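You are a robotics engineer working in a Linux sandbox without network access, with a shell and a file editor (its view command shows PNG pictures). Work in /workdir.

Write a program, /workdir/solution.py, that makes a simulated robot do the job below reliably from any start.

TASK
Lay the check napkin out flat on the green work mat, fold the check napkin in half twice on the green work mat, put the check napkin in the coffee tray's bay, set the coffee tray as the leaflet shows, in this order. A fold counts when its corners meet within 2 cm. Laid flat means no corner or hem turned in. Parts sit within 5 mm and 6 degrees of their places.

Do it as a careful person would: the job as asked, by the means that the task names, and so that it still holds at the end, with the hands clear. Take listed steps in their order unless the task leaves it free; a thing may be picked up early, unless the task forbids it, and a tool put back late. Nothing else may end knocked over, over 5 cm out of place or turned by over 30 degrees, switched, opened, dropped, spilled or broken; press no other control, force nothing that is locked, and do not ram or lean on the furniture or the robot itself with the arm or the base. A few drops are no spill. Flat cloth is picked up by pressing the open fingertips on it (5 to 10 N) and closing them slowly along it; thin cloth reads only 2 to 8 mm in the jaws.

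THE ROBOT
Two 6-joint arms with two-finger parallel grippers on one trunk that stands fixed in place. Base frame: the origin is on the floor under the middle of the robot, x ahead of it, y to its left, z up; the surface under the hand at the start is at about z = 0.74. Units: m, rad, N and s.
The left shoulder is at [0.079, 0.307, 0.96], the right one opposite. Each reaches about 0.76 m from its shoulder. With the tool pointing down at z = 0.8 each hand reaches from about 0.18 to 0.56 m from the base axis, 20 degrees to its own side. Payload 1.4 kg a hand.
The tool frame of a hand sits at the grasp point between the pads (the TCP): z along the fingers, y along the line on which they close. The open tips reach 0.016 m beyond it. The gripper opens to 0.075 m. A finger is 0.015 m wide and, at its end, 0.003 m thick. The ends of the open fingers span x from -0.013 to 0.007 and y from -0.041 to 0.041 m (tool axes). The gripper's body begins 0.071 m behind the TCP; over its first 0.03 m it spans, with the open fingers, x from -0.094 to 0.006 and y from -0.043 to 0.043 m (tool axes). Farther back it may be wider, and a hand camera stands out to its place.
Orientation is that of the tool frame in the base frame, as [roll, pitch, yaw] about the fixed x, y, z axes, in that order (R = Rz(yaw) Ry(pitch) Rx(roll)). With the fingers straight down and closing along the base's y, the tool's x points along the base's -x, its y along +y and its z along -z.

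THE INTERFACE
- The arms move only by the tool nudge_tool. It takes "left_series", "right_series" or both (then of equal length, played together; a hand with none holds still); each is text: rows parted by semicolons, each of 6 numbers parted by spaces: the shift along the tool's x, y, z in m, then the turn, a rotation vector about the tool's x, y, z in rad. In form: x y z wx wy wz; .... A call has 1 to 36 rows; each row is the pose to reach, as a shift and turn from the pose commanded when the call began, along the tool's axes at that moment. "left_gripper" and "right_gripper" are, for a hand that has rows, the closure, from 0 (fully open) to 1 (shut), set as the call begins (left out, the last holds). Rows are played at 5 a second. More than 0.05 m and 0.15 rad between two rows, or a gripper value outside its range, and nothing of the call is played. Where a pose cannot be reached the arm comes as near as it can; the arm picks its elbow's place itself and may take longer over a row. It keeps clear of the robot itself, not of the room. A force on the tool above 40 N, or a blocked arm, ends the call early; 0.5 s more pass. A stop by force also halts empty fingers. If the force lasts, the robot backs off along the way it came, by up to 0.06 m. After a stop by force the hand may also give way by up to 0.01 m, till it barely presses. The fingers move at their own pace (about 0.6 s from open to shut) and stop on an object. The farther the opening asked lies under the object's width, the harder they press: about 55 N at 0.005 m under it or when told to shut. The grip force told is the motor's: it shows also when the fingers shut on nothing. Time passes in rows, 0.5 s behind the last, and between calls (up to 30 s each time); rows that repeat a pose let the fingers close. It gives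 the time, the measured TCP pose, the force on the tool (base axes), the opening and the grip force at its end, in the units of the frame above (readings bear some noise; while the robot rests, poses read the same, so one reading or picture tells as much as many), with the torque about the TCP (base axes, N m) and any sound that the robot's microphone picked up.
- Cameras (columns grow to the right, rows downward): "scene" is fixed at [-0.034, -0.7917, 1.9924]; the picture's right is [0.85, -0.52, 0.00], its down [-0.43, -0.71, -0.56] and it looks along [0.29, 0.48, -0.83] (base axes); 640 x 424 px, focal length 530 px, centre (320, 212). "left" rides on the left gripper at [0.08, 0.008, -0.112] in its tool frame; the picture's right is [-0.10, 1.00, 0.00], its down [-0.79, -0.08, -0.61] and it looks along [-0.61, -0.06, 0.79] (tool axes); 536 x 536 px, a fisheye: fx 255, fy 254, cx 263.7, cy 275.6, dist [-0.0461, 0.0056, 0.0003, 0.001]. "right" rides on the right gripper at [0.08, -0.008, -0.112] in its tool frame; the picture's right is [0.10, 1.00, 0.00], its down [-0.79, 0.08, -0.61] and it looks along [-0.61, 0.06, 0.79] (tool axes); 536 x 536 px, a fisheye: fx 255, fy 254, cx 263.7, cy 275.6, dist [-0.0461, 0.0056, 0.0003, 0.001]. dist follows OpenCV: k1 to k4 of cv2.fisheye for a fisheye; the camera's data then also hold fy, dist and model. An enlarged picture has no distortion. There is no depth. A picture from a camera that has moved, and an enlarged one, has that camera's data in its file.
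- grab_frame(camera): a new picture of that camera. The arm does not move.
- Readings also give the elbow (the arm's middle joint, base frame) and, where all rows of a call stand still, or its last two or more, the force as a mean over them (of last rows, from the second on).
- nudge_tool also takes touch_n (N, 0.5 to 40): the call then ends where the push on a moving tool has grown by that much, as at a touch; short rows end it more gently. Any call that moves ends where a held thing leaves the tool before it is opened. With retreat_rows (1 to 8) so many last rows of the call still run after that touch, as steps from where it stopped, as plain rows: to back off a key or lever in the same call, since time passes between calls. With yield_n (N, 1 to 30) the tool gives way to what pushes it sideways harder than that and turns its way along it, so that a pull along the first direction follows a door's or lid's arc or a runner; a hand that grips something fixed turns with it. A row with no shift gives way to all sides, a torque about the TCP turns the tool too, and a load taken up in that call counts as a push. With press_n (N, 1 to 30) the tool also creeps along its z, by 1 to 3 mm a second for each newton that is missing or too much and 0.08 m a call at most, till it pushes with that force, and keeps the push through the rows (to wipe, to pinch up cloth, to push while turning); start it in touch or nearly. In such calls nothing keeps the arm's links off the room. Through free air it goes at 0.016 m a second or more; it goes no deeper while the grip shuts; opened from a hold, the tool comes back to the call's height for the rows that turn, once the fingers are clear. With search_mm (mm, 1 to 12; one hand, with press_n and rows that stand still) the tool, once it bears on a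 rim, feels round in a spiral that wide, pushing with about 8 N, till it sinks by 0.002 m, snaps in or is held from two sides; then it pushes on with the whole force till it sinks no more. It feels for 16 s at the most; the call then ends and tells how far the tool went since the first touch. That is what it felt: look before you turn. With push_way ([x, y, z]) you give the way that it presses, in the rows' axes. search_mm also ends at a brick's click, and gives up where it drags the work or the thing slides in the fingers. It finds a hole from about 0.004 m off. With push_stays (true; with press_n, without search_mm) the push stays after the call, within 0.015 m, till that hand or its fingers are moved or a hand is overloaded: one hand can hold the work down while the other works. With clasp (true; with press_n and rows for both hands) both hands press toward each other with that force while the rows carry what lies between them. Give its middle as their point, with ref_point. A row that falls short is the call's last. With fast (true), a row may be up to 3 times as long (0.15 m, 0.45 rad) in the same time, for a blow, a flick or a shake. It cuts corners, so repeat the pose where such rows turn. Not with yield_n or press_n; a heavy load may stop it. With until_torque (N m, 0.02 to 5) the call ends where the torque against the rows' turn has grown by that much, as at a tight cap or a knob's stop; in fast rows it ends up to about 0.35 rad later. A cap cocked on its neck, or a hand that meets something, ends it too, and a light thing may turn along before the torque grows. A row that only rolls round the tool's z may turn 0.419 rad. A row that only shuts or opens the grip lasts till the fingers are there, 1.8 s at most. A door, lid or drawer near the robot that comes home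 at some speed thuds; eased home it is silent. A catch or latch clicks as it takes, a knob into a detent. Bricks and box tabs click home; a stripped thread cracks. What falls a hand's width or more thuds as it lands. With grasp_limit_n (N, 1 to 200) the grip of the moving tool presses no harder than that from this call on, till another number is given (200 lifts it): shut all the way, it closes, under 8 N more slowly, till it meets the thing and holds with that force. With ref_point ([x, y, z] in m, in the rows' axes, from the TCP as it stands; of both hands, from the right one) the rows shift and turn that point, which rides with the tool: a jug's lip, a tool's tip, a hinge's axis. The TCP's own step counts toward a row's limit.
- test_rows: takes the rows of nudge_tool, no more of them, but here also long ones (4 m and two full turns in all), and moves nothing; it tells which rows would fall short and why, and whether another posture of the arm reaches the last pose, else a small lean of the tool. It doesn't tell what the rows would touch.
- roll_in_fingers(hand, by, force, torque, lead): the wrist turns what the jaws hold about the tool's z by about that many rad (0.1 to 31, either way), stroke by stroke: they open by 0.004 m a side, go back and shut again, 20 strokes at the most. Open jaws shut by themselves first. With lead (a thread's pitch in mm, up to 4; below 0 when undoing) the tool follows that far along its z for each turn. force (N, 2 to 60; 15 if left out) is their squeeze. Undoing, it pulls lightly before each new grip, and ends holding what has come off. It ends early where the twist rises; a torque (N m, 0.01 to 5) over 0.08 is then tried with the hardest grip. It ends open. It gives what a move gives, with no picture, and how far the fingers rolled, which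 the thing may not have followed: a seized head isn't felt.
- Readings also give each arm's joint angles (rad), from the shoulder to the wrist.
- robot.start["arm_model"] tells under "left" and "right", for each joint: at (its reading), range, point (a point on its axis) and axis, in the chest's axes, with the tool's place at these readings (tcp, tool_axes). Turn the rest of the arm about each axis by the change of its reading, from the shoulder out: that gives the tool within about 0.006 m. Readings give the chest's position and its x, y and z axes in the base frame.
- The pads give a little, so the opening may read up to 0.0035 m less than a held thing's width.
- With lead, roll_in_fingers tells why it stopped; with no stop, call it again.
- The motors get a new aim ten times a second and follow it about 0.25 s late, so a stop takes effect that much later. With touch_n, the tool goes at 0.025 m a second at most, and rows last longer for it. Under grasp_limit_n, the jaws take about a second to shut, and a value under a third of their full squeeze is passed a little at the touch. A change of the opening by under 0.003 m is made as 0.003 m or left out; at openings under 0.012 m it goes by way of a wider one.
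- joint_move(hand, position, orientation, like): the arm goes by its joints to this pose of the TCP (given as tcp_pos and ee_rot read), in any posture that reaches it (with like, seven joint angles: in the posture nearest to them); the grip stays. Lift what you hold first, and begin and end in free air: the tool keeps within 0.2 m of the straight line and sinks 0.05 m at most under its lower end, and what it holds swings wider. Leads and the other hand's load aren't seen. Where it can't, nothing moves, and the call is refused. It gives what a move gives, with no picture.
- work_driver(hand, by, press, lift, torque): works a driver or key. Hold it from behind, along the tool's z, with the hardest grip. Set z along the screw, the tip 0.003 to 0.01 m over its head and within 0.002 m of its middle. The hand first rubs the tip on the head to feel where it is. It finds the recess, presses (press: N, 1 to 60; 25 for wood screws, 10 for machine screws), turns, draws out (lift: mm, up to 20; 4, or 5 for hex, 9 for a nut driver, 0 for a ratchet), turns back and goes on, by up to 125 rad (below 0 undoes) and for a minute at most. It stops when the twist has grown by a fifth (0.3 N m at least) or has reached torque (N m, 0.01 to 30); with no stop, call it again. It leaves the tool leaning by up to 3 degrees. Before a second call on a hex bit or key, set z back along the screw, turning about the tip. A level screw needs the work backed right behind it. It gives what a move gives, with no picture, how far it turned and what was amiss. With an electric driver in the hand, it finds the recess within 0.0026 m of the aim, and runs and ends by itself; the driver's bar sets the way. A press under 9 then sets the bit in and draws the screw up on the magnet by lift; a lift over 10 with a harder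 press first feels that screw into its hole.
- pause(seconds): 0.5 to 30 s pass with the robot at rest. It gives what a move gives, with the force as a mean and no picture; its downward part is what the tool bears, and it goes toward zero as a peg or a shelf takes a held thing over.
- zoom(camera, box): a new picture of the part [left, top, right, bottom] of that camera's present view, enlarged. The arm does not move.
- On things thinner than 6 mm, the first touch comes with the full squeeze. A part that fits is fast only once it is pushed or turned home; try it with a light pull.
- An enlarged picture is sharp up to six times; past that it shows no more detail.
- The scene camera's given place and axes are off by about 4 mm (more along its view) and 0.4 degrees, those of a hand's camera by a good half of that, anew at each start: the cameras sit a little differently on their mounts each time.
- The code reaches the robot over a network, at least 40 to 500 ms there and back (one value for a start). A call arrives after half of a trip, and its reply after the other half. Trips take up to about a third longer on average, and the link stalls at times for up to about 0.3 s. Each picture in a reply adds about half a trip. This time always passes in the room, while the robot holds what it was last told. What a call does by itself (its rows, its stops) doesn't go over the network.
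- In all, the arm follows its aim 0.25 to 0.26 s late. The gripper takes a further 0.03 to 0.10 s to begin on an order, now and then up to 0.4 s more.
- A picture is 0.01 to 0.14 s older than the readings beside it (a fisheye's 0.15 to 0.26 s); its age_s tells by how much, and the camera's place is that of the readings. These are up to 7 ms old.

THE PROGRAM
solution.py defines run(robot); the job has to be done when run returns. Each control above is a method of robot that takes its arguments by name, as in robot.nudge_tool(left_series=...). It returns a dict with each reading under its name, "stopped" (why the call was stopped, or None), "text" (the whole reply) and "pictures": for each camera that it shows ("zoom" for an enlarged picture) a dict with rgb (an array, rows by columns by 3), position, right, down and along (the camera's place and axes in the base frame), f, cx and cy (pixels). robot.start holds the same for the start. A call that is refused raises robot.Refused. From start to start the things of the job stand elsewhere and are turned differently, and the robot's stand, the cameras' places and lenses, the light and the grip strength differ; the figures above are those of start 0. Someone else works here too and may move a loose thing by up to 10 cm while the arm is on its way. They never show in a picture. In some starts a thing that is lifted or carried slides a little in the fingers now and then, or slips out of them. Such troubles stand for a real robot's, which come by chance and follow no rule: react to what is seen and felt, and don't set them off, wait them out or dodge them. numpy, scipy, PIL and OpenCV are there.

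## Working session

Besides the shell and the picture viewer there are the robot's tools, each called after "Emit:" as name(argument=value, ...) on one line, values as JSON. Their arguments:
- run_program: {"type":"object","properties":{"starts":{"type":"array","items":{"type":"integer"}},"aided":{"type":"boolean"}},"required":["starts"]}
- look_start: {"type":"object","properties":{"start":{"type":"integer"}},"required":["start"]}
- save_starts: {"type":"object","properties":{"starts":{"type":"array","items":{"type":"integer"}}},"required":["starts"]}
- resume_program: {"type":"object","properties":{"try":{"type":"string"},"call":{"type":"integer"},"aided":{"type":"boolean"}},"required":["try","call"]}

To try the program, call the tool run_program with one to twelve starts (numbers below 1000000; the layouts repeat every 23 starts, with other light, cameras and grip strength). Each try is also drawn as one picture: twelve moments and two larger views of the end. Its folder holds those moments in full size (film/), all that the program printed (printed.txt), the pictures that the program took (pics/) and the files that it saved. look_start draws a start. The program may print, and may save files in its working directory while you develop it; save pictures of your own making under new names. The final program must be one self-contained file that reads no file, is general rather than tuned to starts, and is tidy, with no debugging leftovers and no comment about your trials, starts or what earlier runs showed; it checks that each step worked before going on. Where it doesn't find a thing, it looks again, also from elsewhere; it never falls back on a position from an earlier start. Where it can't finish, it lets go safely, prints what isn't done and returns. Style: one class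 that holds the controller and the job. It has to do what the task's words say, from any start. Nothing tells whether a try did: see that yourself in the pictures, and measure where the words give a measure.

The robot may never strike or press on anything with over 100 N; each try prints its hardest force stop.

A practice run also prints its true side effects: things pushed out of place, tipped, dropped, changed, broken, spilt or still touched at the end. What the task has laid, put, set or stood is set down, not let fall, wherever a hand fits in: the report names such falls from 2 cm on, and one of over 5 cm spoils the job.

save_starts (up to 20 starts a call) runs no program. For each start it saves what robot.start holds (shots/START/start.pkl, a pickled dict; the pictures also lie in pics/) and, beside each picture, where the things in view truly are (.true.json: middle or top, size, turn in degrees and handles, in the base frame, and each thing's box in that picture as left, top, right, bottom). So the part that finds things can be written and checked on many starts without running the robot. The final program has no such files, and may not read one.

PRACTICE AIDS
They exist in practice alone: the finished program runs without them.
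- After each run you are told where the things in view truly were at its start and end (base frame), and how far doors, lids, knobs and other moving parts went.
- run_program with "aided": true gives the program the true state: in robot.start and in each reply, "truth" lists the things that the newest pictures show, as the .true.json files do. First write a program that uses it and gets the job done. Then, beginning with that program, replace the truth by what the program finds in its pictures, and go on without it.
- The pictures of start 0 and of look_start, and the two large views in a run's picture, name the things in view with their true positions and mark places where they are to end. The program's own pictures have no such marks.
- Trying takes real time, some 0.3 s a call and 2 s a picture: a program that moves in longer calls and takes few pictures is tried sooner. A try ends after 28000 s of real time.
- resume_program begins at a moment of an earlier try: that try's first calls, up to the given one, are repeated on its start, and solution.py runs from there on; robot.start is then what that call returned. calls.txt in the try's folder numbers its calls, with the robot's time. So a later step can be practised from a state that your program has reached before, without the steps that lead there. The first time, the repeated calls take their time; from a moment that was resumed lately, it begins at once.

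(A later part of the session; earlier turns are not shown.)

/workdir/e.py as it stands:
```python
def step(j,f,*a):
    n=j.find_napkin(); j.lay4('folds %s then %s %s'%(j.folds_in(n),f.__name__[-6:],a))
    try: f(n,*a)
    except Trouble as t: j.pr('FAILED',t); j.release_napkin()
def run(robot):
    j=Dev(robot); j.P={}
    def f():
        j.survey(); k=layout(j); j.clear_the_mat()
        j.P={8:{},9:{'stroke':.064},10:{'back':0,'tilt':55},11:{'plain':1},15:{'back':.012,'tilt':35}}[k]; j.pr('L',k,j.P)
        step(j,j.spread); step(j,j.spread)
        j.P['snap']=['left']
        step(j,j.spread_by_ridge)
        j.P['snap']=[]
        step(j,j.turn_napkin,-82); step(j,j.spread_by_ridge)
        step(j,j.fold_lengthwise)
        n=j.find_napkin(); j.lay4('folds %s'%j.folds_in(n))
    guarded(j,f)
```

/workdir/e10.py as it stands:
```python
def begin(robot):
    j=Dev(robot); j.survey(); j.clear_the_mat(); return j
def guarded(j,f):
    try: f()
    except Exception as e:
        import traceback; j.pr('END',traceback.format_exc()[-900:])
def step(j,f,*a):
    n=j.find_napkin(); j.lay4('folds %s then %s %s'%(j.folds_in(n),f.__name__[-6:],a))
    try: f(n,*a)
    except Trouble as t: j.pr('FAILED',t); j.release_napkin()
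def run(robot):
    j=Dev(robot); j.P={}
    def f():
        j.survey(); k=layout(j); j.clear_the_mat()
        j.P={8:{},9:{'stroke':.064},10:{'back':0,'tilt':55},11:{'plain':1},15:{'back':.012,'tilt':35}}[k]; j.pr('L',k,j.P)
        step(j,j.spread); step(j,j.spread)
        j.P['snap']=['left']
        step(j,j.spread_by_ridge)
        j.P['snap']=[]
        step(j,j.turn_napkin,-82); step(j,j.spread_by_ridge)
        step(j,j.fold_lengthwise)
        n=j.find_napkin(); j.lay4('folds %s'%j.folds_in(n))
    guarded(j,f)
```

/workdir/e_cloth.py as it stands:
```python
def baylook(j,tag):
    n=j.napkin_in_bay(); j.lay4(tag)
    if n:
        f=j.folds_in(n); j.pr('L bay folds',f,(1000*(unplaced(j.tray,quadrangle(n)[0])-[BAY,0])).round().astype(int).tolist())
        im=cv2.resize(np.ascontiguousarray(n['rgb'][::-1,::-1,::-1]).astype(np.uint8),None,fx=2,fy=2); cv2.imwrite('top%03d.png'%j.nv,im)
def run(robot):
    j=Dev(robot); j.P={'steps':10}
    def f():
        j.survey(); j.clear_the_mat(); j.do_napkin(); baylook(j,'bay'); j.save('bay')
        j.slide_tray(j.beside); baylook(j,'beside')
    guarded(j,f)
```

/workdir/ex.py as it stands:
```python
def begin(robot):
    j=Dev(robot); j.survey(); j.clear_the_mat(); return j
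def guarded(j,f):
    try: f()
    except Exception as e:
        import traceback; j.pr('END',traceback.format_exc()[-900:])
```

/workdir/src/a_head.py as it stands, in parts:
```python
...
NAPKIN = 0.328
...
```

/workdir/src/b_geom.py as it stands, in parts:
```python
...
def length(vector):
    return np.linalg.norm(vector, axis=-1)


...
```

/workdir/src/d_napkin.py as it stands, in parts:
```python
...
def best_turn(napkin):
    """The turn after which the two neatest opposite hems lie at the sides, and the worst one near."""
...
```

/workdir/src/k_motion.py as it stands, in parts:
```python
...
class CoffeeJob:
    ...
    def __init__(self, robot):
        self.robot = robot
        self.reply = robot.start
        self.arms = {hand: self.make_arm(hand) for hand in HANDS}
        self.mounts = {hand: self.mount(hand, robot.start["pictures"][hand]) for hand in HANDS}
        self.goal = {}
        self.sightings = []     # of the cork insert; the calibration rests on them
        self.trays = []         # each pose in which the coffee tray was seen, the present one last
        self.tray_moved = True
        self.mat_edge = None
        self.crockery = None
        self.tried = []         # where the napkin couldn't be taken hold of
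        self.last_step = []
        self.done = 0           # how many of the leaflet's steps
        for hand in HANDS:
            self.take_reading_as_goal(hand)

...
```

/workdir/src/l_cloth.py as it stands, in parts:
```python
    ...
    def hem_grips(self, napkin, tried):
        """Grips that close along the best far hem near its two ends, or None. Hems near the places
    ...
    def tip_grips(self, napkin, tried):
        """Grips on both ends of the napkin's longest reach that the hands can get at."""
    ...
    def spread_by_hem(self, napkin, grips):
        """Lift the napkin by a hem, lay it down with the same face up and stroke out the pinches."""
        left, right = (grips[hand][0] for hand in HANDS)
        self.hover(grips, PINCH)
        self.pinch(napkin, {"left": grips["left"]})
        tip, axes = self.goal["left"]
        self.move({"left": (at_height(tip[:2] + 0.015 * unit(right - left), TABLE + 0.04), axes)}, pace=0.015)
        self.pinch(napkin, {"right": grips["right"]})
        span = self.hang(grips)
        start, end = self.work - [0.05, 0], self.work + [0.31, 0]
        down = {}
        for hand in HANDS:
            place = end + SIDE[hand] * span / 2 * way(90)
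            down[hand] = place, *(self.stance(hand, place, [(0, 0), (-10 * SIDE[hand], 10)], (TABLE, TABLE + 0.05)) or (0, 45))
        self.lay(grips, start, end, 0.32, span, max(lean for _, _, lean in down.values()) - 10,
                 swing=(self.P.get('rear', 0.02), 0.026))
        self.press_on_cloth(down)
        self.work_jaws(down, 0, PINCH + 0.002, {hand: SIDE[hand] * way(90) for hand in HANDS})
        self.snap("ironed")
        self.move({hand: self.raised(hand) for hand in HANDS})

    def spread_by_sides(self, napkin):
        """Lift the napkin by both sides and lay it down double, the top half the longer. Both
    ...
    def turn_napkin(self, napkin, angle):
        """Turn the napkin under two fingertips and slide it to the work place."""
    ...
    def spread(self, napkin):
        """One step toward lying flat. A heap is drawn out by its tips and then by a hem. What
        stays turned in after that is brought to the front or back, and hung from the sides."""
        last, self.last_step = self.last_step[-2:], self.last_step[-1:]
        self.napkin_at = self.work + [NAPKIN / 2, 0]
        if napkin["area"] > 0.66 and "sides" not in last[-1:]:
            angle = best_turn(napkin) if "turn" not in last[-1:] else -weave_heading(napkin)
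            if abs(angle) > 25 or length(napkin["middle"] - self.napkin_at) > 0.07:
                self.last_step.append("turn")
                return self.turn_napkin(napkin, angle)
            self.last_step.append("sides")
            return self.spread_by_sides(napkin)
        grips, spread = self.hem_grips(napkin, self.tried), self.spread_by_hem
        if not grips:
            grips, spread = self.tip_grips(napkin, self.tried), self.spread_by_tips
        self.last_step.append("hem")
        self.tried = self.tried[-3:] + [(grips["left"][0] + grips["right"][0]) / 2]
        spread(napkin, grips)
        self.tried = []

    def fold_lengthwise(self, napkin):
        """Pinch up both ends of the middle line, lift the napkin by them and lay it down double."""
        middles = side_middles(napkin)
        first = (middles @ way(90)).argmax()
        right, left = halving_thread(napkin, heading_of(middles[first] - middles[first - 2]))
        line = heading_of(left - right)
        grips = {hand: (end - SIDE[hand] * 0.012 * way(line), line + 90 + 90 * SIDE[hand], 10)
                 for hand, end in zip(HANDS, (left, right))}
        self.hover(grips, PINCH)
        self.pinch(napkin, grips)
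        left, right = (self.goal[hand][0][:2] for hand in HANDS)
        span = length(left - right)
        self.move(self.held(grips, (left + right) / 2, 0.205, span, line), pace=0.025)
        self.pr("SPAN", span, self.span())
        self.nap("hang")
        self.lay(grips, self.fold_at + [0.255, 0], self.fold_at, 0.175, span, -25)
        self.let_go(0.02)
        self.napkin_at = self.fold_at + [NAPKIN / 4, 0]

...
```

```bash
cd /workdir; cat src/a_head.py src/d_napkin.py
```

```text
"""Lay a napkin flat, fold it twice, put it in the coffee tray's bay and set the tray.

Lengths are in metres. Headings and leans given as plain numbers are in degrees. A hand's pose
is (place of the fingertips, tool axes), both in the base frame and corrected by the calibration.
"""
from itertools import permutations, product

import cv2
import numpy as np
from scipy.ndimage import binary_fill_holes, map_coordinates
from scipy.optimize import least_squares
from scipy.spatial.transform import Rotation

HANDS = ("left", "right")
SIDE = {"left": 1, "right": -1}
UP = np.array([0.0, 0.0, 1.0])
TABLE = 0.74
CLEAR = TABLE + 0.115           # fingertips at this height pass over everything on the mat
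MAT_DEPTH = 0.51

# The arms.
TIP = 0.016                     # from the TCP to the fingertips
JAW = 0.075
JOINTS = [0, 1, 3, 4, 5, 6]     # the readings also list a joint that never moves
STIFFNESS = np.array([80.0, 80.0, 80.0, 10.0, 10.0, 10.0])
FRICTION_LAG = np.array([0.004, 0.013, 0.010, 0.008, 0.005, 0.007])
# Balls (x, y, z, radius) that cover a hand, from the fingertips and in the tool's axes.
BULK = np.array([[-0.015, 0, -0.04, 0.028], [-0.065, 0, -0.085, 0.035], [-0.044, 0, -0.1, 0.055],
                 [-0.06, 0.035, -0.11, 0.035], [-0.06, -0.035, -0.11, 0.035], [-0.044, 0, -0.16, 0.045],
                 [-0.044, 0, -0.21, 0.055], [0.08, 0, -0.128, 0.028]])
TRUNK = 0.172                   # the hands keep ahead of this x
# How far off an arm may be: its joints, its fingertips at the home pose, its camera's mount.
ARM_SPREAD = np.array([0.008, 0.012, 0.016, 0.05, 0.025, 0.04] + [0.003] * 6)

# The coffee tray, in its own frame: x from its middle toward the cork insert.
TRAY_HALF = np.array([0.215, 0.125])
BAY = -0.095
BAY_FLOOR = TABLE + 0.006
CORK_TOP = TABLE + 0.018
RIM = np.array([0.2115, 0.1215])   # from the middle to the rim's crest
CORK_SPAN = (0.020, 0.209, 0.119)
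HOLES = {"far left": (0.155, 0.075, 0.023), "far middle": (0.155, 0.0, 0.028),
         "far right": (0.155, -0.075, 0.023), "near left": (0.065, 0.075, 0.026),
         "near middle": (0.065, 0.0, 0.022), "near right": (0.065, -0.075, 0.026)}

# The crockery. A part's profile lists (height, radius) from its foot to its top. The pads
# take it at the height of its grip, where it has its width.
CROCKERY_HALF = np.array([0.18, 0.095])
CROCKERY_FLOOR = TABLE + 0.005
PARTS = {
    "beaker": {"profile": [(0.002, 0.0242), (0.052, 0.0255)], "mouth": 0.0228, "grip": 0.038, "width": 0.05},
    "lid": {"profile": [(0.005, 0.0265), (0.01, 0.0268)], "mouth": 0, "grip": 0.023, "width": 0.015},
    "pot": {"profile": [(0.002, 0.0262), (0.05, 0.027)], "mouth": 0.0243, "grip": 0.037, "width": 0.054},
    "pourer": {"profile": [(0.002, 0.0203), (0.042, 0.021), (0.066, 0.0175)], "mouth": 0.0143,
               "grip": 0.036, "width": 0.042},
    "tumbler": {"profile": [(0.002, 0.0208), (0.075, 0.0225)], "mouth": 0, "grip": 0.045, "width": 0.044},
}
MOUTH_POINTS = 24
KNOB = 0.028                    # the lid's height with its knob
PLUG = 0.005                    # how far the lid sinks into the pot
LID_SEAT = 0.043                # and how high above the pot's foot it then lies
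TAKE_GAP = 0.02                 # how much wider than a part the jaws are as they come down on it
SET_GAP = 0.011                 # and as they leave it
GRIP_FORCE = 35
SAG = 0.012                     # how far an arm may sink under a part's weight
# The leaflet's steps.
SETTING = [("tumbler", "far right"), ("tumbler", "far left"), ("pot", "far middle"), ("lid", "far middle"),
           ("beaker", "near right"), ("beaker", "near left"), ("pourer", "near middle")]

NAPKIN = 0.328
CHECK = 0.0296                  # the period of its pattern
PINCH = 0.04                    # the jaws' opening that takes up one layer
STUB = 0.04                     # from a corner to a pinch on its hem; nearer, the corner curls
SCOOP = 0.054                   # the jaws' opening that takes all layers at an edge
PLEAT = 0.049                   # how much of the cloth they gather there
CELL = 0.002                    # of the maps in which it is measured

# ---------------------------------------------------------------- finding the napkin

def disc(radius):
    size = 2 * int(round(radius / CELL)) + 1
    return cv2.getStructuringElement(cv2.MORPH_ELLIPSE, (size, size))


def grown(mask, radius):
    """The mask grown by a radius, or shrunk where that is negative."""
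    change = cv2.dilate if radius > 0 else cv2.erode
    return change(mask.astype(np.uint8), disc(abs(radius))) > 0


def blurred(image, sigma):
    return cv2.GaussianBlur(image.astype(np.float32), (0, 0), sigma / CELL)


def unhidden(view, points):
    """Which points lie in the picture and clear of the camera's own gripper."""
    pixels = project(view, points)
    free = ((pixels > 0) & (pixels < np.array(view["rgb"].shape[1::-1]) - 1)).all(-1)
    if "hand" in view:
        tip, axes = view["hand"]
        eye = (view["position"] - tip) @ axes
        rays = (points - view["position"]) @ axes
        x, y, _ = np.moveaxis(eye + rays * (-eye[2] / np.maximum(rays[..., 2:], 1e-3)), -1, 0)
        beside = np.abs(y) - view["opening"] / 2
        past = 0.009 - x
        free &= (past < 0) | (beside > 0.006 + 0.7 * past) | ((beside < -0.004 - 0.1 * past) & (past < 0.1))
    return free


def cloth_mask(rgb, free):
    """The largest patch of red and white check on the green mat."""
    green = free & (greenness(rgb) > 0.06)
    if green.sum() < 500:
        return np.zeros_like(free)
    red, blue = (tint - np.median(tint[green]) for tint in tints(rgb))
    light = free * rgb[..., 0] / np.median(rgb[green, 0])
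    spots = (red - blurred(np.clip(red, 0.25, 1), 0.008) > 0.1) & (red > 0.5) & (red + 2 * blue > 0.4)
    spots = grown(grown(spots & (light > 0.55), -0.002), 0.002)
    white = (light > 1.35) | (free & (rgb[..., 0] > 245))
    rough = grown(spots, 0.026) & (red > 0.12) & (white | ((light > 0.5) & (red > 0.3)))
    count, labels = cv2.connectedComponents(grown(grown(rough, -0.004), 0.004).astype(np.uint8))
    votes = np.bincount(labels[spots], minlength=count + 1)[1:]
    if votes.max() < 40:
        return np.zeros_like(free)
    rough = binary_fill_holes(grown(grown(rough & grown(labels == 1 + votes.argmax(), 0.008), 0.004), -0.004))
    halfway = sum(change(rgb[..., 0], disc(0.008)) for change in (cv2.erode, cv2.dilate)) / 2
    mask = binary_fill_holes(grown(rough, -0.004) | (rough & (rgb[..., 0] > halfway)))
    return blurred(mask, 0.002) > 0.5


def within(pose, half, places):
    """Which places lie in a rectangle of these half sides."""
    return (np.abs(unplaced(pose, places)) < half).all(-1)


def weave_of(rgb, mask, places):
    """A complex field: its angle is four times the weave's heading, its size tells how plain
    the check is there (near one where the cloth lies flat)."""
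    weight = blurred(mask, 0.016) + 1e-3
    red = tints(rgb)[0]
    red = mask * (red - blurred(mask * red, 0.016) / weight)
    headings = np.arange(0, 180, 7.5)
    phases = [2 * np.pi / CHECK * places @ way(heading) for heading in headings]
    waves = np.array([np.hypot(blurred(red * np.cos(p), 0.016), blurred(red * np.sin(p), 0.016)) for p in phases])
    pairs = waves[:12] * waves[12:]
    field = np.tensordot(np.exp(4j * np.radians(headings[:12])), pairs, 1)
    return field / (0.55 * blurred(red ** 2, 0.016) * weight + 1e-6)


def read_napkin(view, middle, off_limits, half=0.29):
    """What a view shows of the napkin round a place, or None. Off_limits lists rectangles."""
    places = grid(middle, half, CELL)
    rgb = from_above(view, places, TABLE + 0.002)
    free = unhidden(view, at_height(places, TABLE))
    for pose, sides in off_limits:
        free &= ~within(pose, sides, places)
    mask = cloth_mask(rgb, free) & free
    contours = cv2.findContours(mask.astype(np.uint8), cv2.RETR_EXTERNAL, cv2.CHAIN_APPROX_NONE)[0]
    if mask.sum() * CELL ** 2 < 0.003:
        return None
    cells = max(contours, key=len)[:, 0, ::-1]
    free[[0, -1]] = free[:, [0, -1]] = False
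    return {"places": places, "rgb": rgb, "free": free, "mask": mask, "outline": places[tuple(cells.T)],
            "cut": grown(~free, 0.004)[tuple(cells.T)], "middle": places[mask].mean(0),
            "area": mask.sum() * (CELL / NAPKIN) ** 2, "weave": weave_of(rgb, mask, places),
            "depth": cv2.distanceTransform(mask.astype(np.uint8), cv2.DIST_L2, 5) * CELL - CELL / 2}


def looked_up(napkin, name, places):
    """The values of one of the napkin's maps at places."""
    cells = np.rint((places - napkin["places"][0, 0]) / CELL).astype(int)
    return napkin[name][tuple(np.moveaxis(np.clip(cells, 0, len(napkin["mask"]) - 1), -1, 0))]


def pinchable(napkin, places, heading):
    """At which places both fingertips of a hand with this heading come down on the cloth."""
    feet = placed(np.r_[0, 0, heading], list(product((-0.006, 0.01), (-PINCH / 2, PINCH / 2))))
    return looked_up(napkin, "depth", places[:, None] + feet).min(1) > 0.005


def weave_heading(napkin):
    """The heading of the napkin's threads that lies nearest to zero."""
    return np.degrees(np.angle(napkin["weave"][napkin["mask"]].mean())) / 4


def best_turn(napkin):
    """The turn after which the two neatest opposite hems lie at the sides, and the worst one near."""
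    heading = weave_heading(napkin)
    band = np.array(list(product(np.linspace(0.12, 0.16, 9), np.linspace(-0.16, 0.16, 33))))
    neat = {}
    for side in (0, 90, 180, 270):
        places = placed(np.r_[napkin["middle"], heading + side], band)
        plain = (looked_up(napkin, "weave", places) * np.exp(-4j * np.radians(heading))).real
        neat[side] = np.mean(looked_up(napkin, "mask", places) * (0.5 + np.minimum(plain, 0.5)))
    merits = {turn: neat[(90 - turn) % 360] + neat[(270 - turn) % 360] + 0.3 * (neat[-turn % 360] - neat[(180 - turn) % 360])
              for turn in (0, 90, -90) if abs(turn - heading) < 110}
    return max(merits, key=merits.get) - heading


def tips_of(napkin):
    """The outline's outer vertices, anticlockwise."""
    hull = cv2.convexHull(napkin["outline"].astype(np.float32))
    return cv2.approxPolyDP(hull, 0.007, True)[:, 0].astype(float)


def hems_of(napkin):
    """Stretches of the outline along which the cloth lies flat with its weave running that way.
    Gives the worth of each and, near its two ends, a place to pinch and the hem's heading there;
    the cloth lies to the left of that heading."""
    hems, outline = [], napkin["outline"]
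    for start, end in permutations(tips_of(napkin), 2):
        span, along = length(end - start), unit(end - start)
        inward = along @ about_z(-90)[:2, :2]
        ahead, deep = (outline - start) @ along, (outline - start) @ inward
        if not 0.6 * NAPKIN < span < 1.15 * NAPKIN or deep.min() < -0.04:
            continue
        run = np.arange(0, span, CELL)
        line = start + run[:, None] * along
        depths = np.arange(-0.042, 0.04, CELL / 2)
        inset = depths[looked_up(napkin, "mask", line[:, None] + depths[:, None] * inward).argmax(1)]
        edge = line + np.convolve(np.pad(inset, 10, "edge"), np.full(21, 1 / 21), "valid")[:, None] * inward
        headings = heading_of(np.gradient(edge, axis=0))
        weave = looked_up(napkin, "weave", edge + 0.02 * inward) * np.exp(-4j * np.radians(headings))
        fit = (weave / np.maximum(np.abs(weave), 0.6)).real - 0.04 * np.maximum(np.abs(wrap(headings - heading_of(along))) - 12, 0)
        # The sides that meet the hem tell where its corners are, even if these are turned in.
        first, last = (2 * outermost(ahead[deep < 0.045]) - outermost(ahead[deep < 0.09]) for outermost in (np.min, np.max))
        wanted = np.array([min(first, 0) + STUB, max(last, span) - STUB])
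        ends = np.where((run > 0.02) & (run < span - 0.02), np.minimum(fit, 0.5) - 15 * np.abs(run - wanted[:, None]), -9).argmax(1)
        if fit[ends].min() > 0 and ends[1] - ends[0] > 0.16 / CELL:
            reach = run[ends[1]] - run[ends[0]] - np.abs(run[ends] - wanted).sum()
            worth = reach * (min(fit[ends].min(), 0.6) + np.maximum(fit, 0).mean()) / 1.6
            hems.append((worth, [(edge[i] + 0.008 * inward, headings[i] + np.degrees(np.angle(weave[i])) / 4) for i in ends]))
    return sorted(hems, key=lambda hem: -hem[0])


def quadrangle(napkin):
    """The four corners (anticlockwise) where the outline's sides meet, how far the cloth falls
    short of each, and how far the outline strays from its sides."""
    outline = napkin["outline"]
    corners = cv2.boxPoints(cv2.minAreaRect(outline.astype(np.float32))).astype(float)
    corners = corners[np.argsort(heading_of(corners - corners.mean(0)))]
    for _ in range(2):
        sides = np.roll(corners, -1, 0) - corners
        normals = unit(sides) @ about_z(90)[:2, :2]
        offsets = outline[:, None] - corners
        off, run = (offsets * normals).sum(2), (offsets * unit(sides)).sum(2)
        inner = (run > 0.02) & (run < length(sides) - 0.02) & (np.abs(off).argmin(1)[:, None] == range(4))
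        if inner.sum(0).min() < 8:
            return corners, np.ones(4), 1.0
        lines = np.array([cv2.fitLine(outline[own].astype(np.float32), cv2.DIST_L1, 0, 1e-4, 1e-4)[:, 0]
                          for own in inner.T], float)
        normals = lines[:, :2] @ about_z(90)[:2, :2]
        levels = (normals * lines[:, 2:]).sum(1)
        corners = np.array([np.linalg.lstsq(normals[[i - 1, i]], levels[[i - 1, i]], rcond=None)[0] for i in range(4)])
    return corners, length(outline[:, None] - corners).min(0), np.abs(off[inner]).max()


def side_middles(napkin):
    corners = quadrangle(napkin)[0]
    return (corners + np.roll(corners, 1, 0)) / 2


def halving_thread(napkin, heading):
    """Both ends, the right one first, of the thread that halves the napkin and runs about this
    way. It is followed by the pattern, so that skew and wrinkles don't mislead."""
    places, mask = napkin["places"], napkin["mask"]
    red = tints(napkin["rgb"])[0]
    red = mask * (red - blurred(mask * red, 0.016) / (blurred(mask, 0.016) + 1e-3))
    rate = 2 * np.pi / CHECK
    across = max(way(heading + 90 + np.arange(-8, 8.1, 0.5)),
                 key=lambda direction: abs((red * np.exp(-1j * rate * places @ direction)).sum()))
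    wave = red * np.exp(-1j * rate * places @ across)
    wave = (blurred(wave.real, 0.016) + 1j * blurred(wave.imag, 0.016)) / wave.sum()
    counted = {**napkin, "count": places @ across + np.angle(wave) / rate}
    outline = napkin["outline"]
    count = looked_up(counted, "count", outline)
    aside = (outline - napkin["middle"]) @ way(heading)
    ahead = (outline - napkin["middle"]) @ across
    half = np.mean([np.median(count[(np.abs(aside) < 0.09) & (side * ahead > 0)]) for side in (-1, 1)])
    return [outline[(side * aside > 0) & (np.abs(count - half) < 0.008)].mean(0) for side in (-1, 1)]


def shift_between(before, after, place, reach=0.04):
    """How far the cloth round a place lies shifted in a later reading, and the share that fits."""
    def marks(napkin, places):
        red = tints(looked_up(napkin, "rgb", places))[0]
        mask = looked_up(napkin, "mask", places)
        return (mask * (1 + 0.25 * np.tanh((red - np.median(red[mask])) / 0.15)) if mask.any() else mask).astype(np.float32)

    small, large = grid(place, 0.19, CELL), grid(place, 0.19 + reach, CELL)
    old, new = marks(before, small), marks(after, large)
    old_free, new_free = (looked_up(n, "free", p).astype(np.float32) for n, p in ((before, small), (after, large)))
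    weight = old_free * (0.06 + np.exp(-(length(small - place) / 0.07) ** 2)).astype(np.float32)
    squares, overlap, count = (cv2.matchTemplate(a * new_free, b * weight, cv2.TM_CCORR) for a, b in
                               ((new ** 2, 1), (new, old), (1, old ** 2)))
    shifts = grid((0, 0), reach, CELL)
    fit = 2 * overlap / (squares + count + 0.02 * (weight * old ** 2).sum() + 1e-6)
    merit = fit - length(shifts) ** 2 * 10
    near = np.maximum(merit - merit.max() + 0.004, 0) * (length(shifts - shifts.reshape(-1, 2)[merit.argmax()]) < 0.005)
    return np.tensordot(near, shifts, 2) / near.sum(), fit.flat[merit.argmax()]
```

```bash
cd /workdir; python3 - <<'E'
import re
p='src/l_cloth.py'; s=open(p).read()
a=s.index('        last, self.last_step = self.last_step[-2:]'); b=s.index('    def fold_lengthwise')
s=s[:a]+'''        self.napkin_at = self.work + [NAPKIN / 2, 0]
        if napkin["area"] > 0.66 and self.last_step != "sides":
            angle = best_turn(napkin)
            if self.last_step != "turn" and (abs(angle) > 25 or length(napkin["middle"] - self.napkin_at) > 0.07):
                self.last_step = "turn"
                return self.turn_napkin(napkin, angle)
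            self.last_step = "sides"
            return self.spread_by_sides(napkin)
        self.last_step = "hem"
        grips, spread = self.hem_grips(napkin, self.tried), self.spread_by_hem
        if not grips:
            grips, spread = self.tip_grips(napkin, self.tried), self.spread_by_tips
        self.tried = self.tried[-3:] + [(grips["left"][0] + grips["right"][0]) / 2]
        spread(napkin, grips)
        self.tried = []

'''+s[b:]
s=s.replace("swing=(self.P.get('rear', 0.02), 0.026)","swing=(0.02, 0.026)")
open(p,'w').write(s)
p='src/k_motion.py'; s=open(p).read()
s=s.replace("self.last_step = []","self.last_step = None   # toward laying it flat")
open(p,'w').write(s)
E
cp e_cloth.py e.py; sed -i "s/j.P={'steps':10}/j.P={'steps':11}/" e.py; cat ex.py e.py > e10.py; ./mk.sh e10.py; cat mk.sh lr.sh; python3 -c "import solution"
```

```text
#!/bin/bash
# usage: mk.sh experiment.py
cat src/?_*.py | sed '/^def run(robot)/,$d' > solution.py; cat src/dev.py $1 >> solution.py; python3 -m py_compile solution.py
#!/bin/bash
for d in $(for r in "$@"; do ls -d runs/${r}*; done); do echo == $d; grep -h "^L \|^TROUBLE\|SAVED [a-uw-z]\|^FAILED\|^SLANT\|^END\|^ATTEMPT${X:+\|$X}" $d/log.txt | cut -c1-${W:-170}; tail -n 2 $d/printed.txt | cut -c1-200; done
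```

Emit:
run_program(starts=[39,40,41,42,43], aided=true)

```text
start 39: the program ran to its end; ended at 413 s after 256 calls; force stops 0; side effects: none; picture: runs/100_start39/film.png
truly, at the start (base frame, m): check napkin middle [0.477, 0.085, 0.762], its own corners [[0.518, 0.211, 0.743], [0.489, 0.096, 0.74], [0.371, -0.001, 0.744], [0.523, 0.08, 0.769]], 20% lying open; coffee tray's bay top [0.459, -0.135, 0.746], turned -91.0 degrees; coffee tray middle [0.554, -0.137, 0.75], turned -91.0 degrees; blue coffee beaker middle [0.366, 0.507, 0.771], turned -98.0 degrees; blue coffee beaker middle [0.438, 0.411, 0.771], turned -98.0 degrees; cream pourer middle [0.522, 0.399, 0.778], turned -98.0 degrees; small tumbler middle [0.534, 0.484, 0.782], turned -98.0 degrees; small tumbler middle [0.607, 0.388, 0.782], turned -98.0 degrees; yellow sugar pot middle [0.45, 0.495, 0.77], turned -98.0 degrees; sugar pot lid middle [0.354, 0.423, 0.759], turned -98.0 degrees; crockery tray middle [0.486, 0.447, 0.746], turned -98.0 degrees
truly, at the end (base frame, m): check napkin middle [0.385, -0.049, 0.75], its own corners [[0.456, -0.139, 0.747], [0.458, -0.129, 0.747], [0.465, -0.116, 0.749], [0.467, -0.118, 0.747]], 26% lying open; green work mat top [0.52, 0.1, 0.74], turned 0.0 degrees; coffee tray's bay top [0.398, -0.05, 0.746], turned 0.0 degrees; coffee tray middle [0.398, 0.045, 0.75], turned 0.0 degrees; blue coffee beaker middle [0.366, 0.507, 0.771], turned -98.0 degrees; blue coffee beaker middle [0.438, 0.411, 0.771], turned -98.0 degrees; cream pourer middle [0.522, 0.399, 0.778], turned -98.0 degrees; small tumbler middle [0.534, 0.484, 0.782], turned -98.0 degrees; small tumbler middle [0.607, 0.388, 0.782], turned -98.0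 degrees; yellow sugar pot middle [0.45, 0.495, 0.77], turned -98.0 degrees; sugar pot lid middle [0.354, 0.423, 0.759], turned -98.0 degrees; crockery tray middle [0.486, 0.447, 0.746], turned -98.0 degrees

start 40: the program ran to its end; ended at 511 s after 306 calls; force stops 0; side effects: none; picture: runs/100_start40/film.png
truly, at the start (base frame, m): check napkin middle [0.47, -0.014, 0.759], its own corners [[0.5, 0.118, 0.741], [0.49, -0.004, 0.74], [0.372, -0.095, 0.749], [0.499, -0.02, 0.778]], 22% lying open; green work mat top [0.52, 0.0, 0.74], turned 0.0 degrees; coffee tray's bay top [0.519, -0.213, 0.746], turned -89.0 degrees; coffee tray middle [0.614, -0.212, 0.75], turned -89.0 degrees; blue coffee beaker middle [0.322, 0.309, 0.771], turned -86.0 degrees; blue coffee beaker middle [0.412, 0.23, 0.771], turned -86.0 degrees; cream pourer middle [0.497, 0.235, 0.778], turned -86.0 degrees; small tumbler middle [0.491, 0.32, 0.782], turned -86.0 degrees; small tumbler middle [0.581, 0.24, 0.782], turned -86.0 degrees; yellow sugar pot middle [0.407, 0.315, 0.77], turned -86.0 degrees; sugar pot lid middle [0.327, 0.225, 0.759], turned -86.0 degrees; crockery tray middle [0.452, 0.275, 0.746], turned -86.0 degrees
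truly, at the end (base frame, m): check napkin middle [0.377, -0.082, 0.742], its own corners [[0.457, 0.084, 0.741], [0.464, 0.075, 0.741], [0.438, -0.258, 0.741], [0.454, -0.243, 0.741]], 51% lying open; green work mat top [0.52, 0.0, 0.74], turned 0.0 degrees; coffee tray's bay top [0.403, -0.487, 0.746], turned -89.0 degrees; coffee tray middle [0.498, -0.485, 0.75], turned -89.0 degrees; blue coffee beaker middle [0.322, 0.309, 0.771], turned -86.0 degrees; blue coffee beaker middle [0.412, 0.23, 0.771], turned -86.0 degrees; cream pourer middle [0.497, 0.235, 0.778], turned -86.0 degrees; small tumbler middle [0.491, 0.32, 0.782], turned -86.0 degrees; small tumbler middle [0.581, 0.24, 0.782], turned -86.0 degrees; yellow sugar pot middle [0.407, 0.315, 0.77], turned -86.0 degrees; sugar pot lid middle [0.327, 0.225, 0.759], turned -86.0 degrees; crockery tray middle [0.452, 0.275, 0.746], turned -86.0 degrees

start 41: the program ran to its end; ended at 421 s after 254 calls; force stops 0; side effects: none; picture: runs/100_start41/film.png
truly, at the start (base frame, m): check napkin middle [0.531, -0.015, 0.763], its own corners [[0.57, 0.113, 0.743], [0.539, -0.004, 0.74], [0.422, -0.11, 0.741], [0.577, -0.024, 0.751]], 20% lying open; coffee tray's bay top [0.478, -0.317, 0.746], turned -90.0 degrees; coffee tray middle [0.573, -0.318, 0.75], turned -90.0 degrees; blue coffee beaker middle [0.378, 0.388, 0.771], turned -88.0 degrees; blue coffee beaker middle [0.466, 0.306, 0.771], turned -88.0 degrees; cream pourer middle [0.55, 0.309, 0.778], turned -88.0 degrees; small tumbler middle [0.547, 0.394, 0.782], turned -88.0 degrees; small tumbler middle [0.635, 0.312, 0.782], turned -88.0 degrees; yellow sugar pot middle [0.463, 0.391, 0.77], turned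 -88.0 degrees; sugar pot lid middle [0.381, 0.303, 0.759], turned -88.0 degrees; crockery tray middle [0.506, 0.35, 0.746], turned -88.0 degrees
truly, at the end (base frame, m): check napkin middle [0.434, -0.087, 0.75], its own corners [[0.512, -0.16, 0.747], [0.524, -0.146, 0.749], [0.508, -0.172, 0.753], [0.513, -0.159, 0.751]], 26% lying open; green work mat top [0.57, 0.0, 0.74], turned 0.0 degrees; coffee tray's bay top [0.443, -0.086, 0.746], turned 0.0 degrees; coffee tray middle [0.442, 0.009, 0.75], turned 0.0 degrees; blue coffee beaker middle [0.378, 0.388, 0.771], turned -88.0 degrees; blue coffee beaker middle [0.466, 0.306, 0.771], turned -88.0 degrees; cream pourer middle [0.55, 0.309, 0.778], turned -88.0 degrees; small tumbler middle [0.547, 0.394, 0.782], turned -88.0 degrees; small tumbler middle [0.635, 0.312, 0.782], turned -88.0 degrees; yellow sugar pot middle [0.463, 0.391, 0.77], turned -88.0 degrees; sugar pot lid middle [0.381, 0.303, 0.759], turned -88.0 degrees; crockery tray middle [0.506, 0.35, 0.746], turned -88.0 degrees

start 42: the program ran to its end; ended at 426 s after 229 calls; force stops 0; side effects: none; picture: runs/100_start42/film.png
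truly, at the start (base frame, m): check napkin middle [0.481, 0.035, 0.763], its own corners [[0.52, 0.163, 0.743], [0.489, 0.046, 0.74], [0.372, -0.06, 0.741], [0.527, 0.026, 0.751]], 20% lying open; coffee tray's bay top [0.449, -0.318, 0.746], turned -87.0 degrees; coffee tray middle [0.544, -0.313, 0.75], turned -87.0 degrees; blue coffee beaker middle [0.341, 0.409, 0.771], turned -86.0 degrees; blue coffee beaker middle [0.431, 0.329, 0.771], turned -86.0 degrees; cream pourer middle [0.516, 0.335, 0.778], turned -86.0 degrees; small tumbler middle [0.511, 0.42, 0.782], turned -86.0 degrees; small tumbler middle [0.601, 0.34, 0.782], turned -86.0 degrees; yellow sugar pot middle [0.426, 0.414, 0.77], turned -86.0 degrees; sugar pot lid middle [0.347, 0.324, 0.759], turned -86.0 degrees; crockery tray middle [0.471, 0.375, 0.746], turned -86.0 degrees
truly, at the end (base frame, m): check napkin middle [0.391, -0.062, 0.75], its own corners [[0.473, -0.135, 0.748], [0.473, -0.141, 0.747], [0.474, -0.132, 0.747], [0.475, -0.114, 0.746]], 25% lying open; green work mat top [0.52, 0.05, 0.74], turned 0.0 degrees; coffee tray's bay top [0.396, -0.056, 0.746], turned 0.0 degrees; coffee tray middle [0.396, 0.039, 0.75], turned 0.0 degrees; blue coffee beaker middle [0.341, 0.409, 0.771], turned -86.0 degrees; blue coffee beaker middle [0.431, 0.329, 0.771], turned -86.0 degrees; cream pourer middle [0.516, 0.335, 0.778], turned -86.0 degrees; small tumbler middle [0.511, 0.42, 0.782], turned -86.0 degrees; yellow sugar pot middle [0.426, 0.414, 0.77], turned -86.0 degrees; sugar pot lid middle [0.347, 0.324, 0.759], turned -86.0 degrees; crockery tray middle [0.471, 0.375, 0.746], turned -86.0 degrees

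start 43: the program ran to its end; ended at 366 s after 223 calls; force stops 0; side effects: none; picture: runs/100_start43/film.png
truly, at the start (base frame, m): check napkin middle [0.481, -0.015, 0.763], its own corners [[0.52, 0.113, 0.743], [0.489, -0.004, 0.74], [0.372, -0.11, 0.741], [0.527, -0.024, 0.751]], 20% lying open; coffee tray's bay top [0.441, -0.325, 0.746], turned -88.0 degrees; coffee tray middle [0.536, -0.321, 0.75], turned -88.0 degrees; blue coffee beaker middle [0.334, 0.34, 0.771], turned -87.0 degrees; blue coffee beaker middle [0.424, 0.26, 0.771], turned -87.0 degrees; cream pourer middle [0.509, 0.265, 0.778], turned -87.0 degrees; small tumbler middle [0.504, 0.35, 0.782], turned -87.0 degrees; small tumbler middle [0.594, 0.27, 0.782], turned -87.0 degrees; yellow sugar pot middle [0.419, 0.345, 0.77], turned -87.0 degrees; sugar pot lid middle [0.339, 0.256, 0.759], turned -87.0 degrees; crockery tray middle [0.464, 0.305, 0.746], turned -87.0 degrees
truly, at the end (base frame, m): check napkin middle [0.384, -0.132, 0.749], its own corners [[0.468, -0.203, 0.747], [0.462, -0.208, 0.749], [0.462, -0.213, 0.747], [0.459, -0.212, 0.747]], 26% lying open; green work mat top [0.52, 0.0, 0.74], turned 0.0 degrees; coffee tray's bay top [0.397, -0.131, 0.746], turned 0.0 degrees; coffee tray middle [0.396, -0.036, 0.75], turned 0.0 degrees; blue coffee beaker middle [0.334, 0.34, 0.771], turned -87.0 degrees; blue coffee beaker middle [0.424, 0.26, 0.771], turned -87.0 degrees; cream pourer middle [0.509, 0.265, 0.778], turned -87.0 degrees; small tumbler middle [0.504, 0.35, 0.782], turned -87.0 degrees; small tumbler middle [0.594, 0.27, 0.782], turned -87.0 degrees; yellow sugar pot middle [0.419, 0.345, 0.77], turned -87.0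 degrees; sugar pot lid middle [0.339, 0.256, 0.759], turned -87.0 degrees; crockery tray middle [0.464, 0.305, 0.746], turned -87.0 degrees
```

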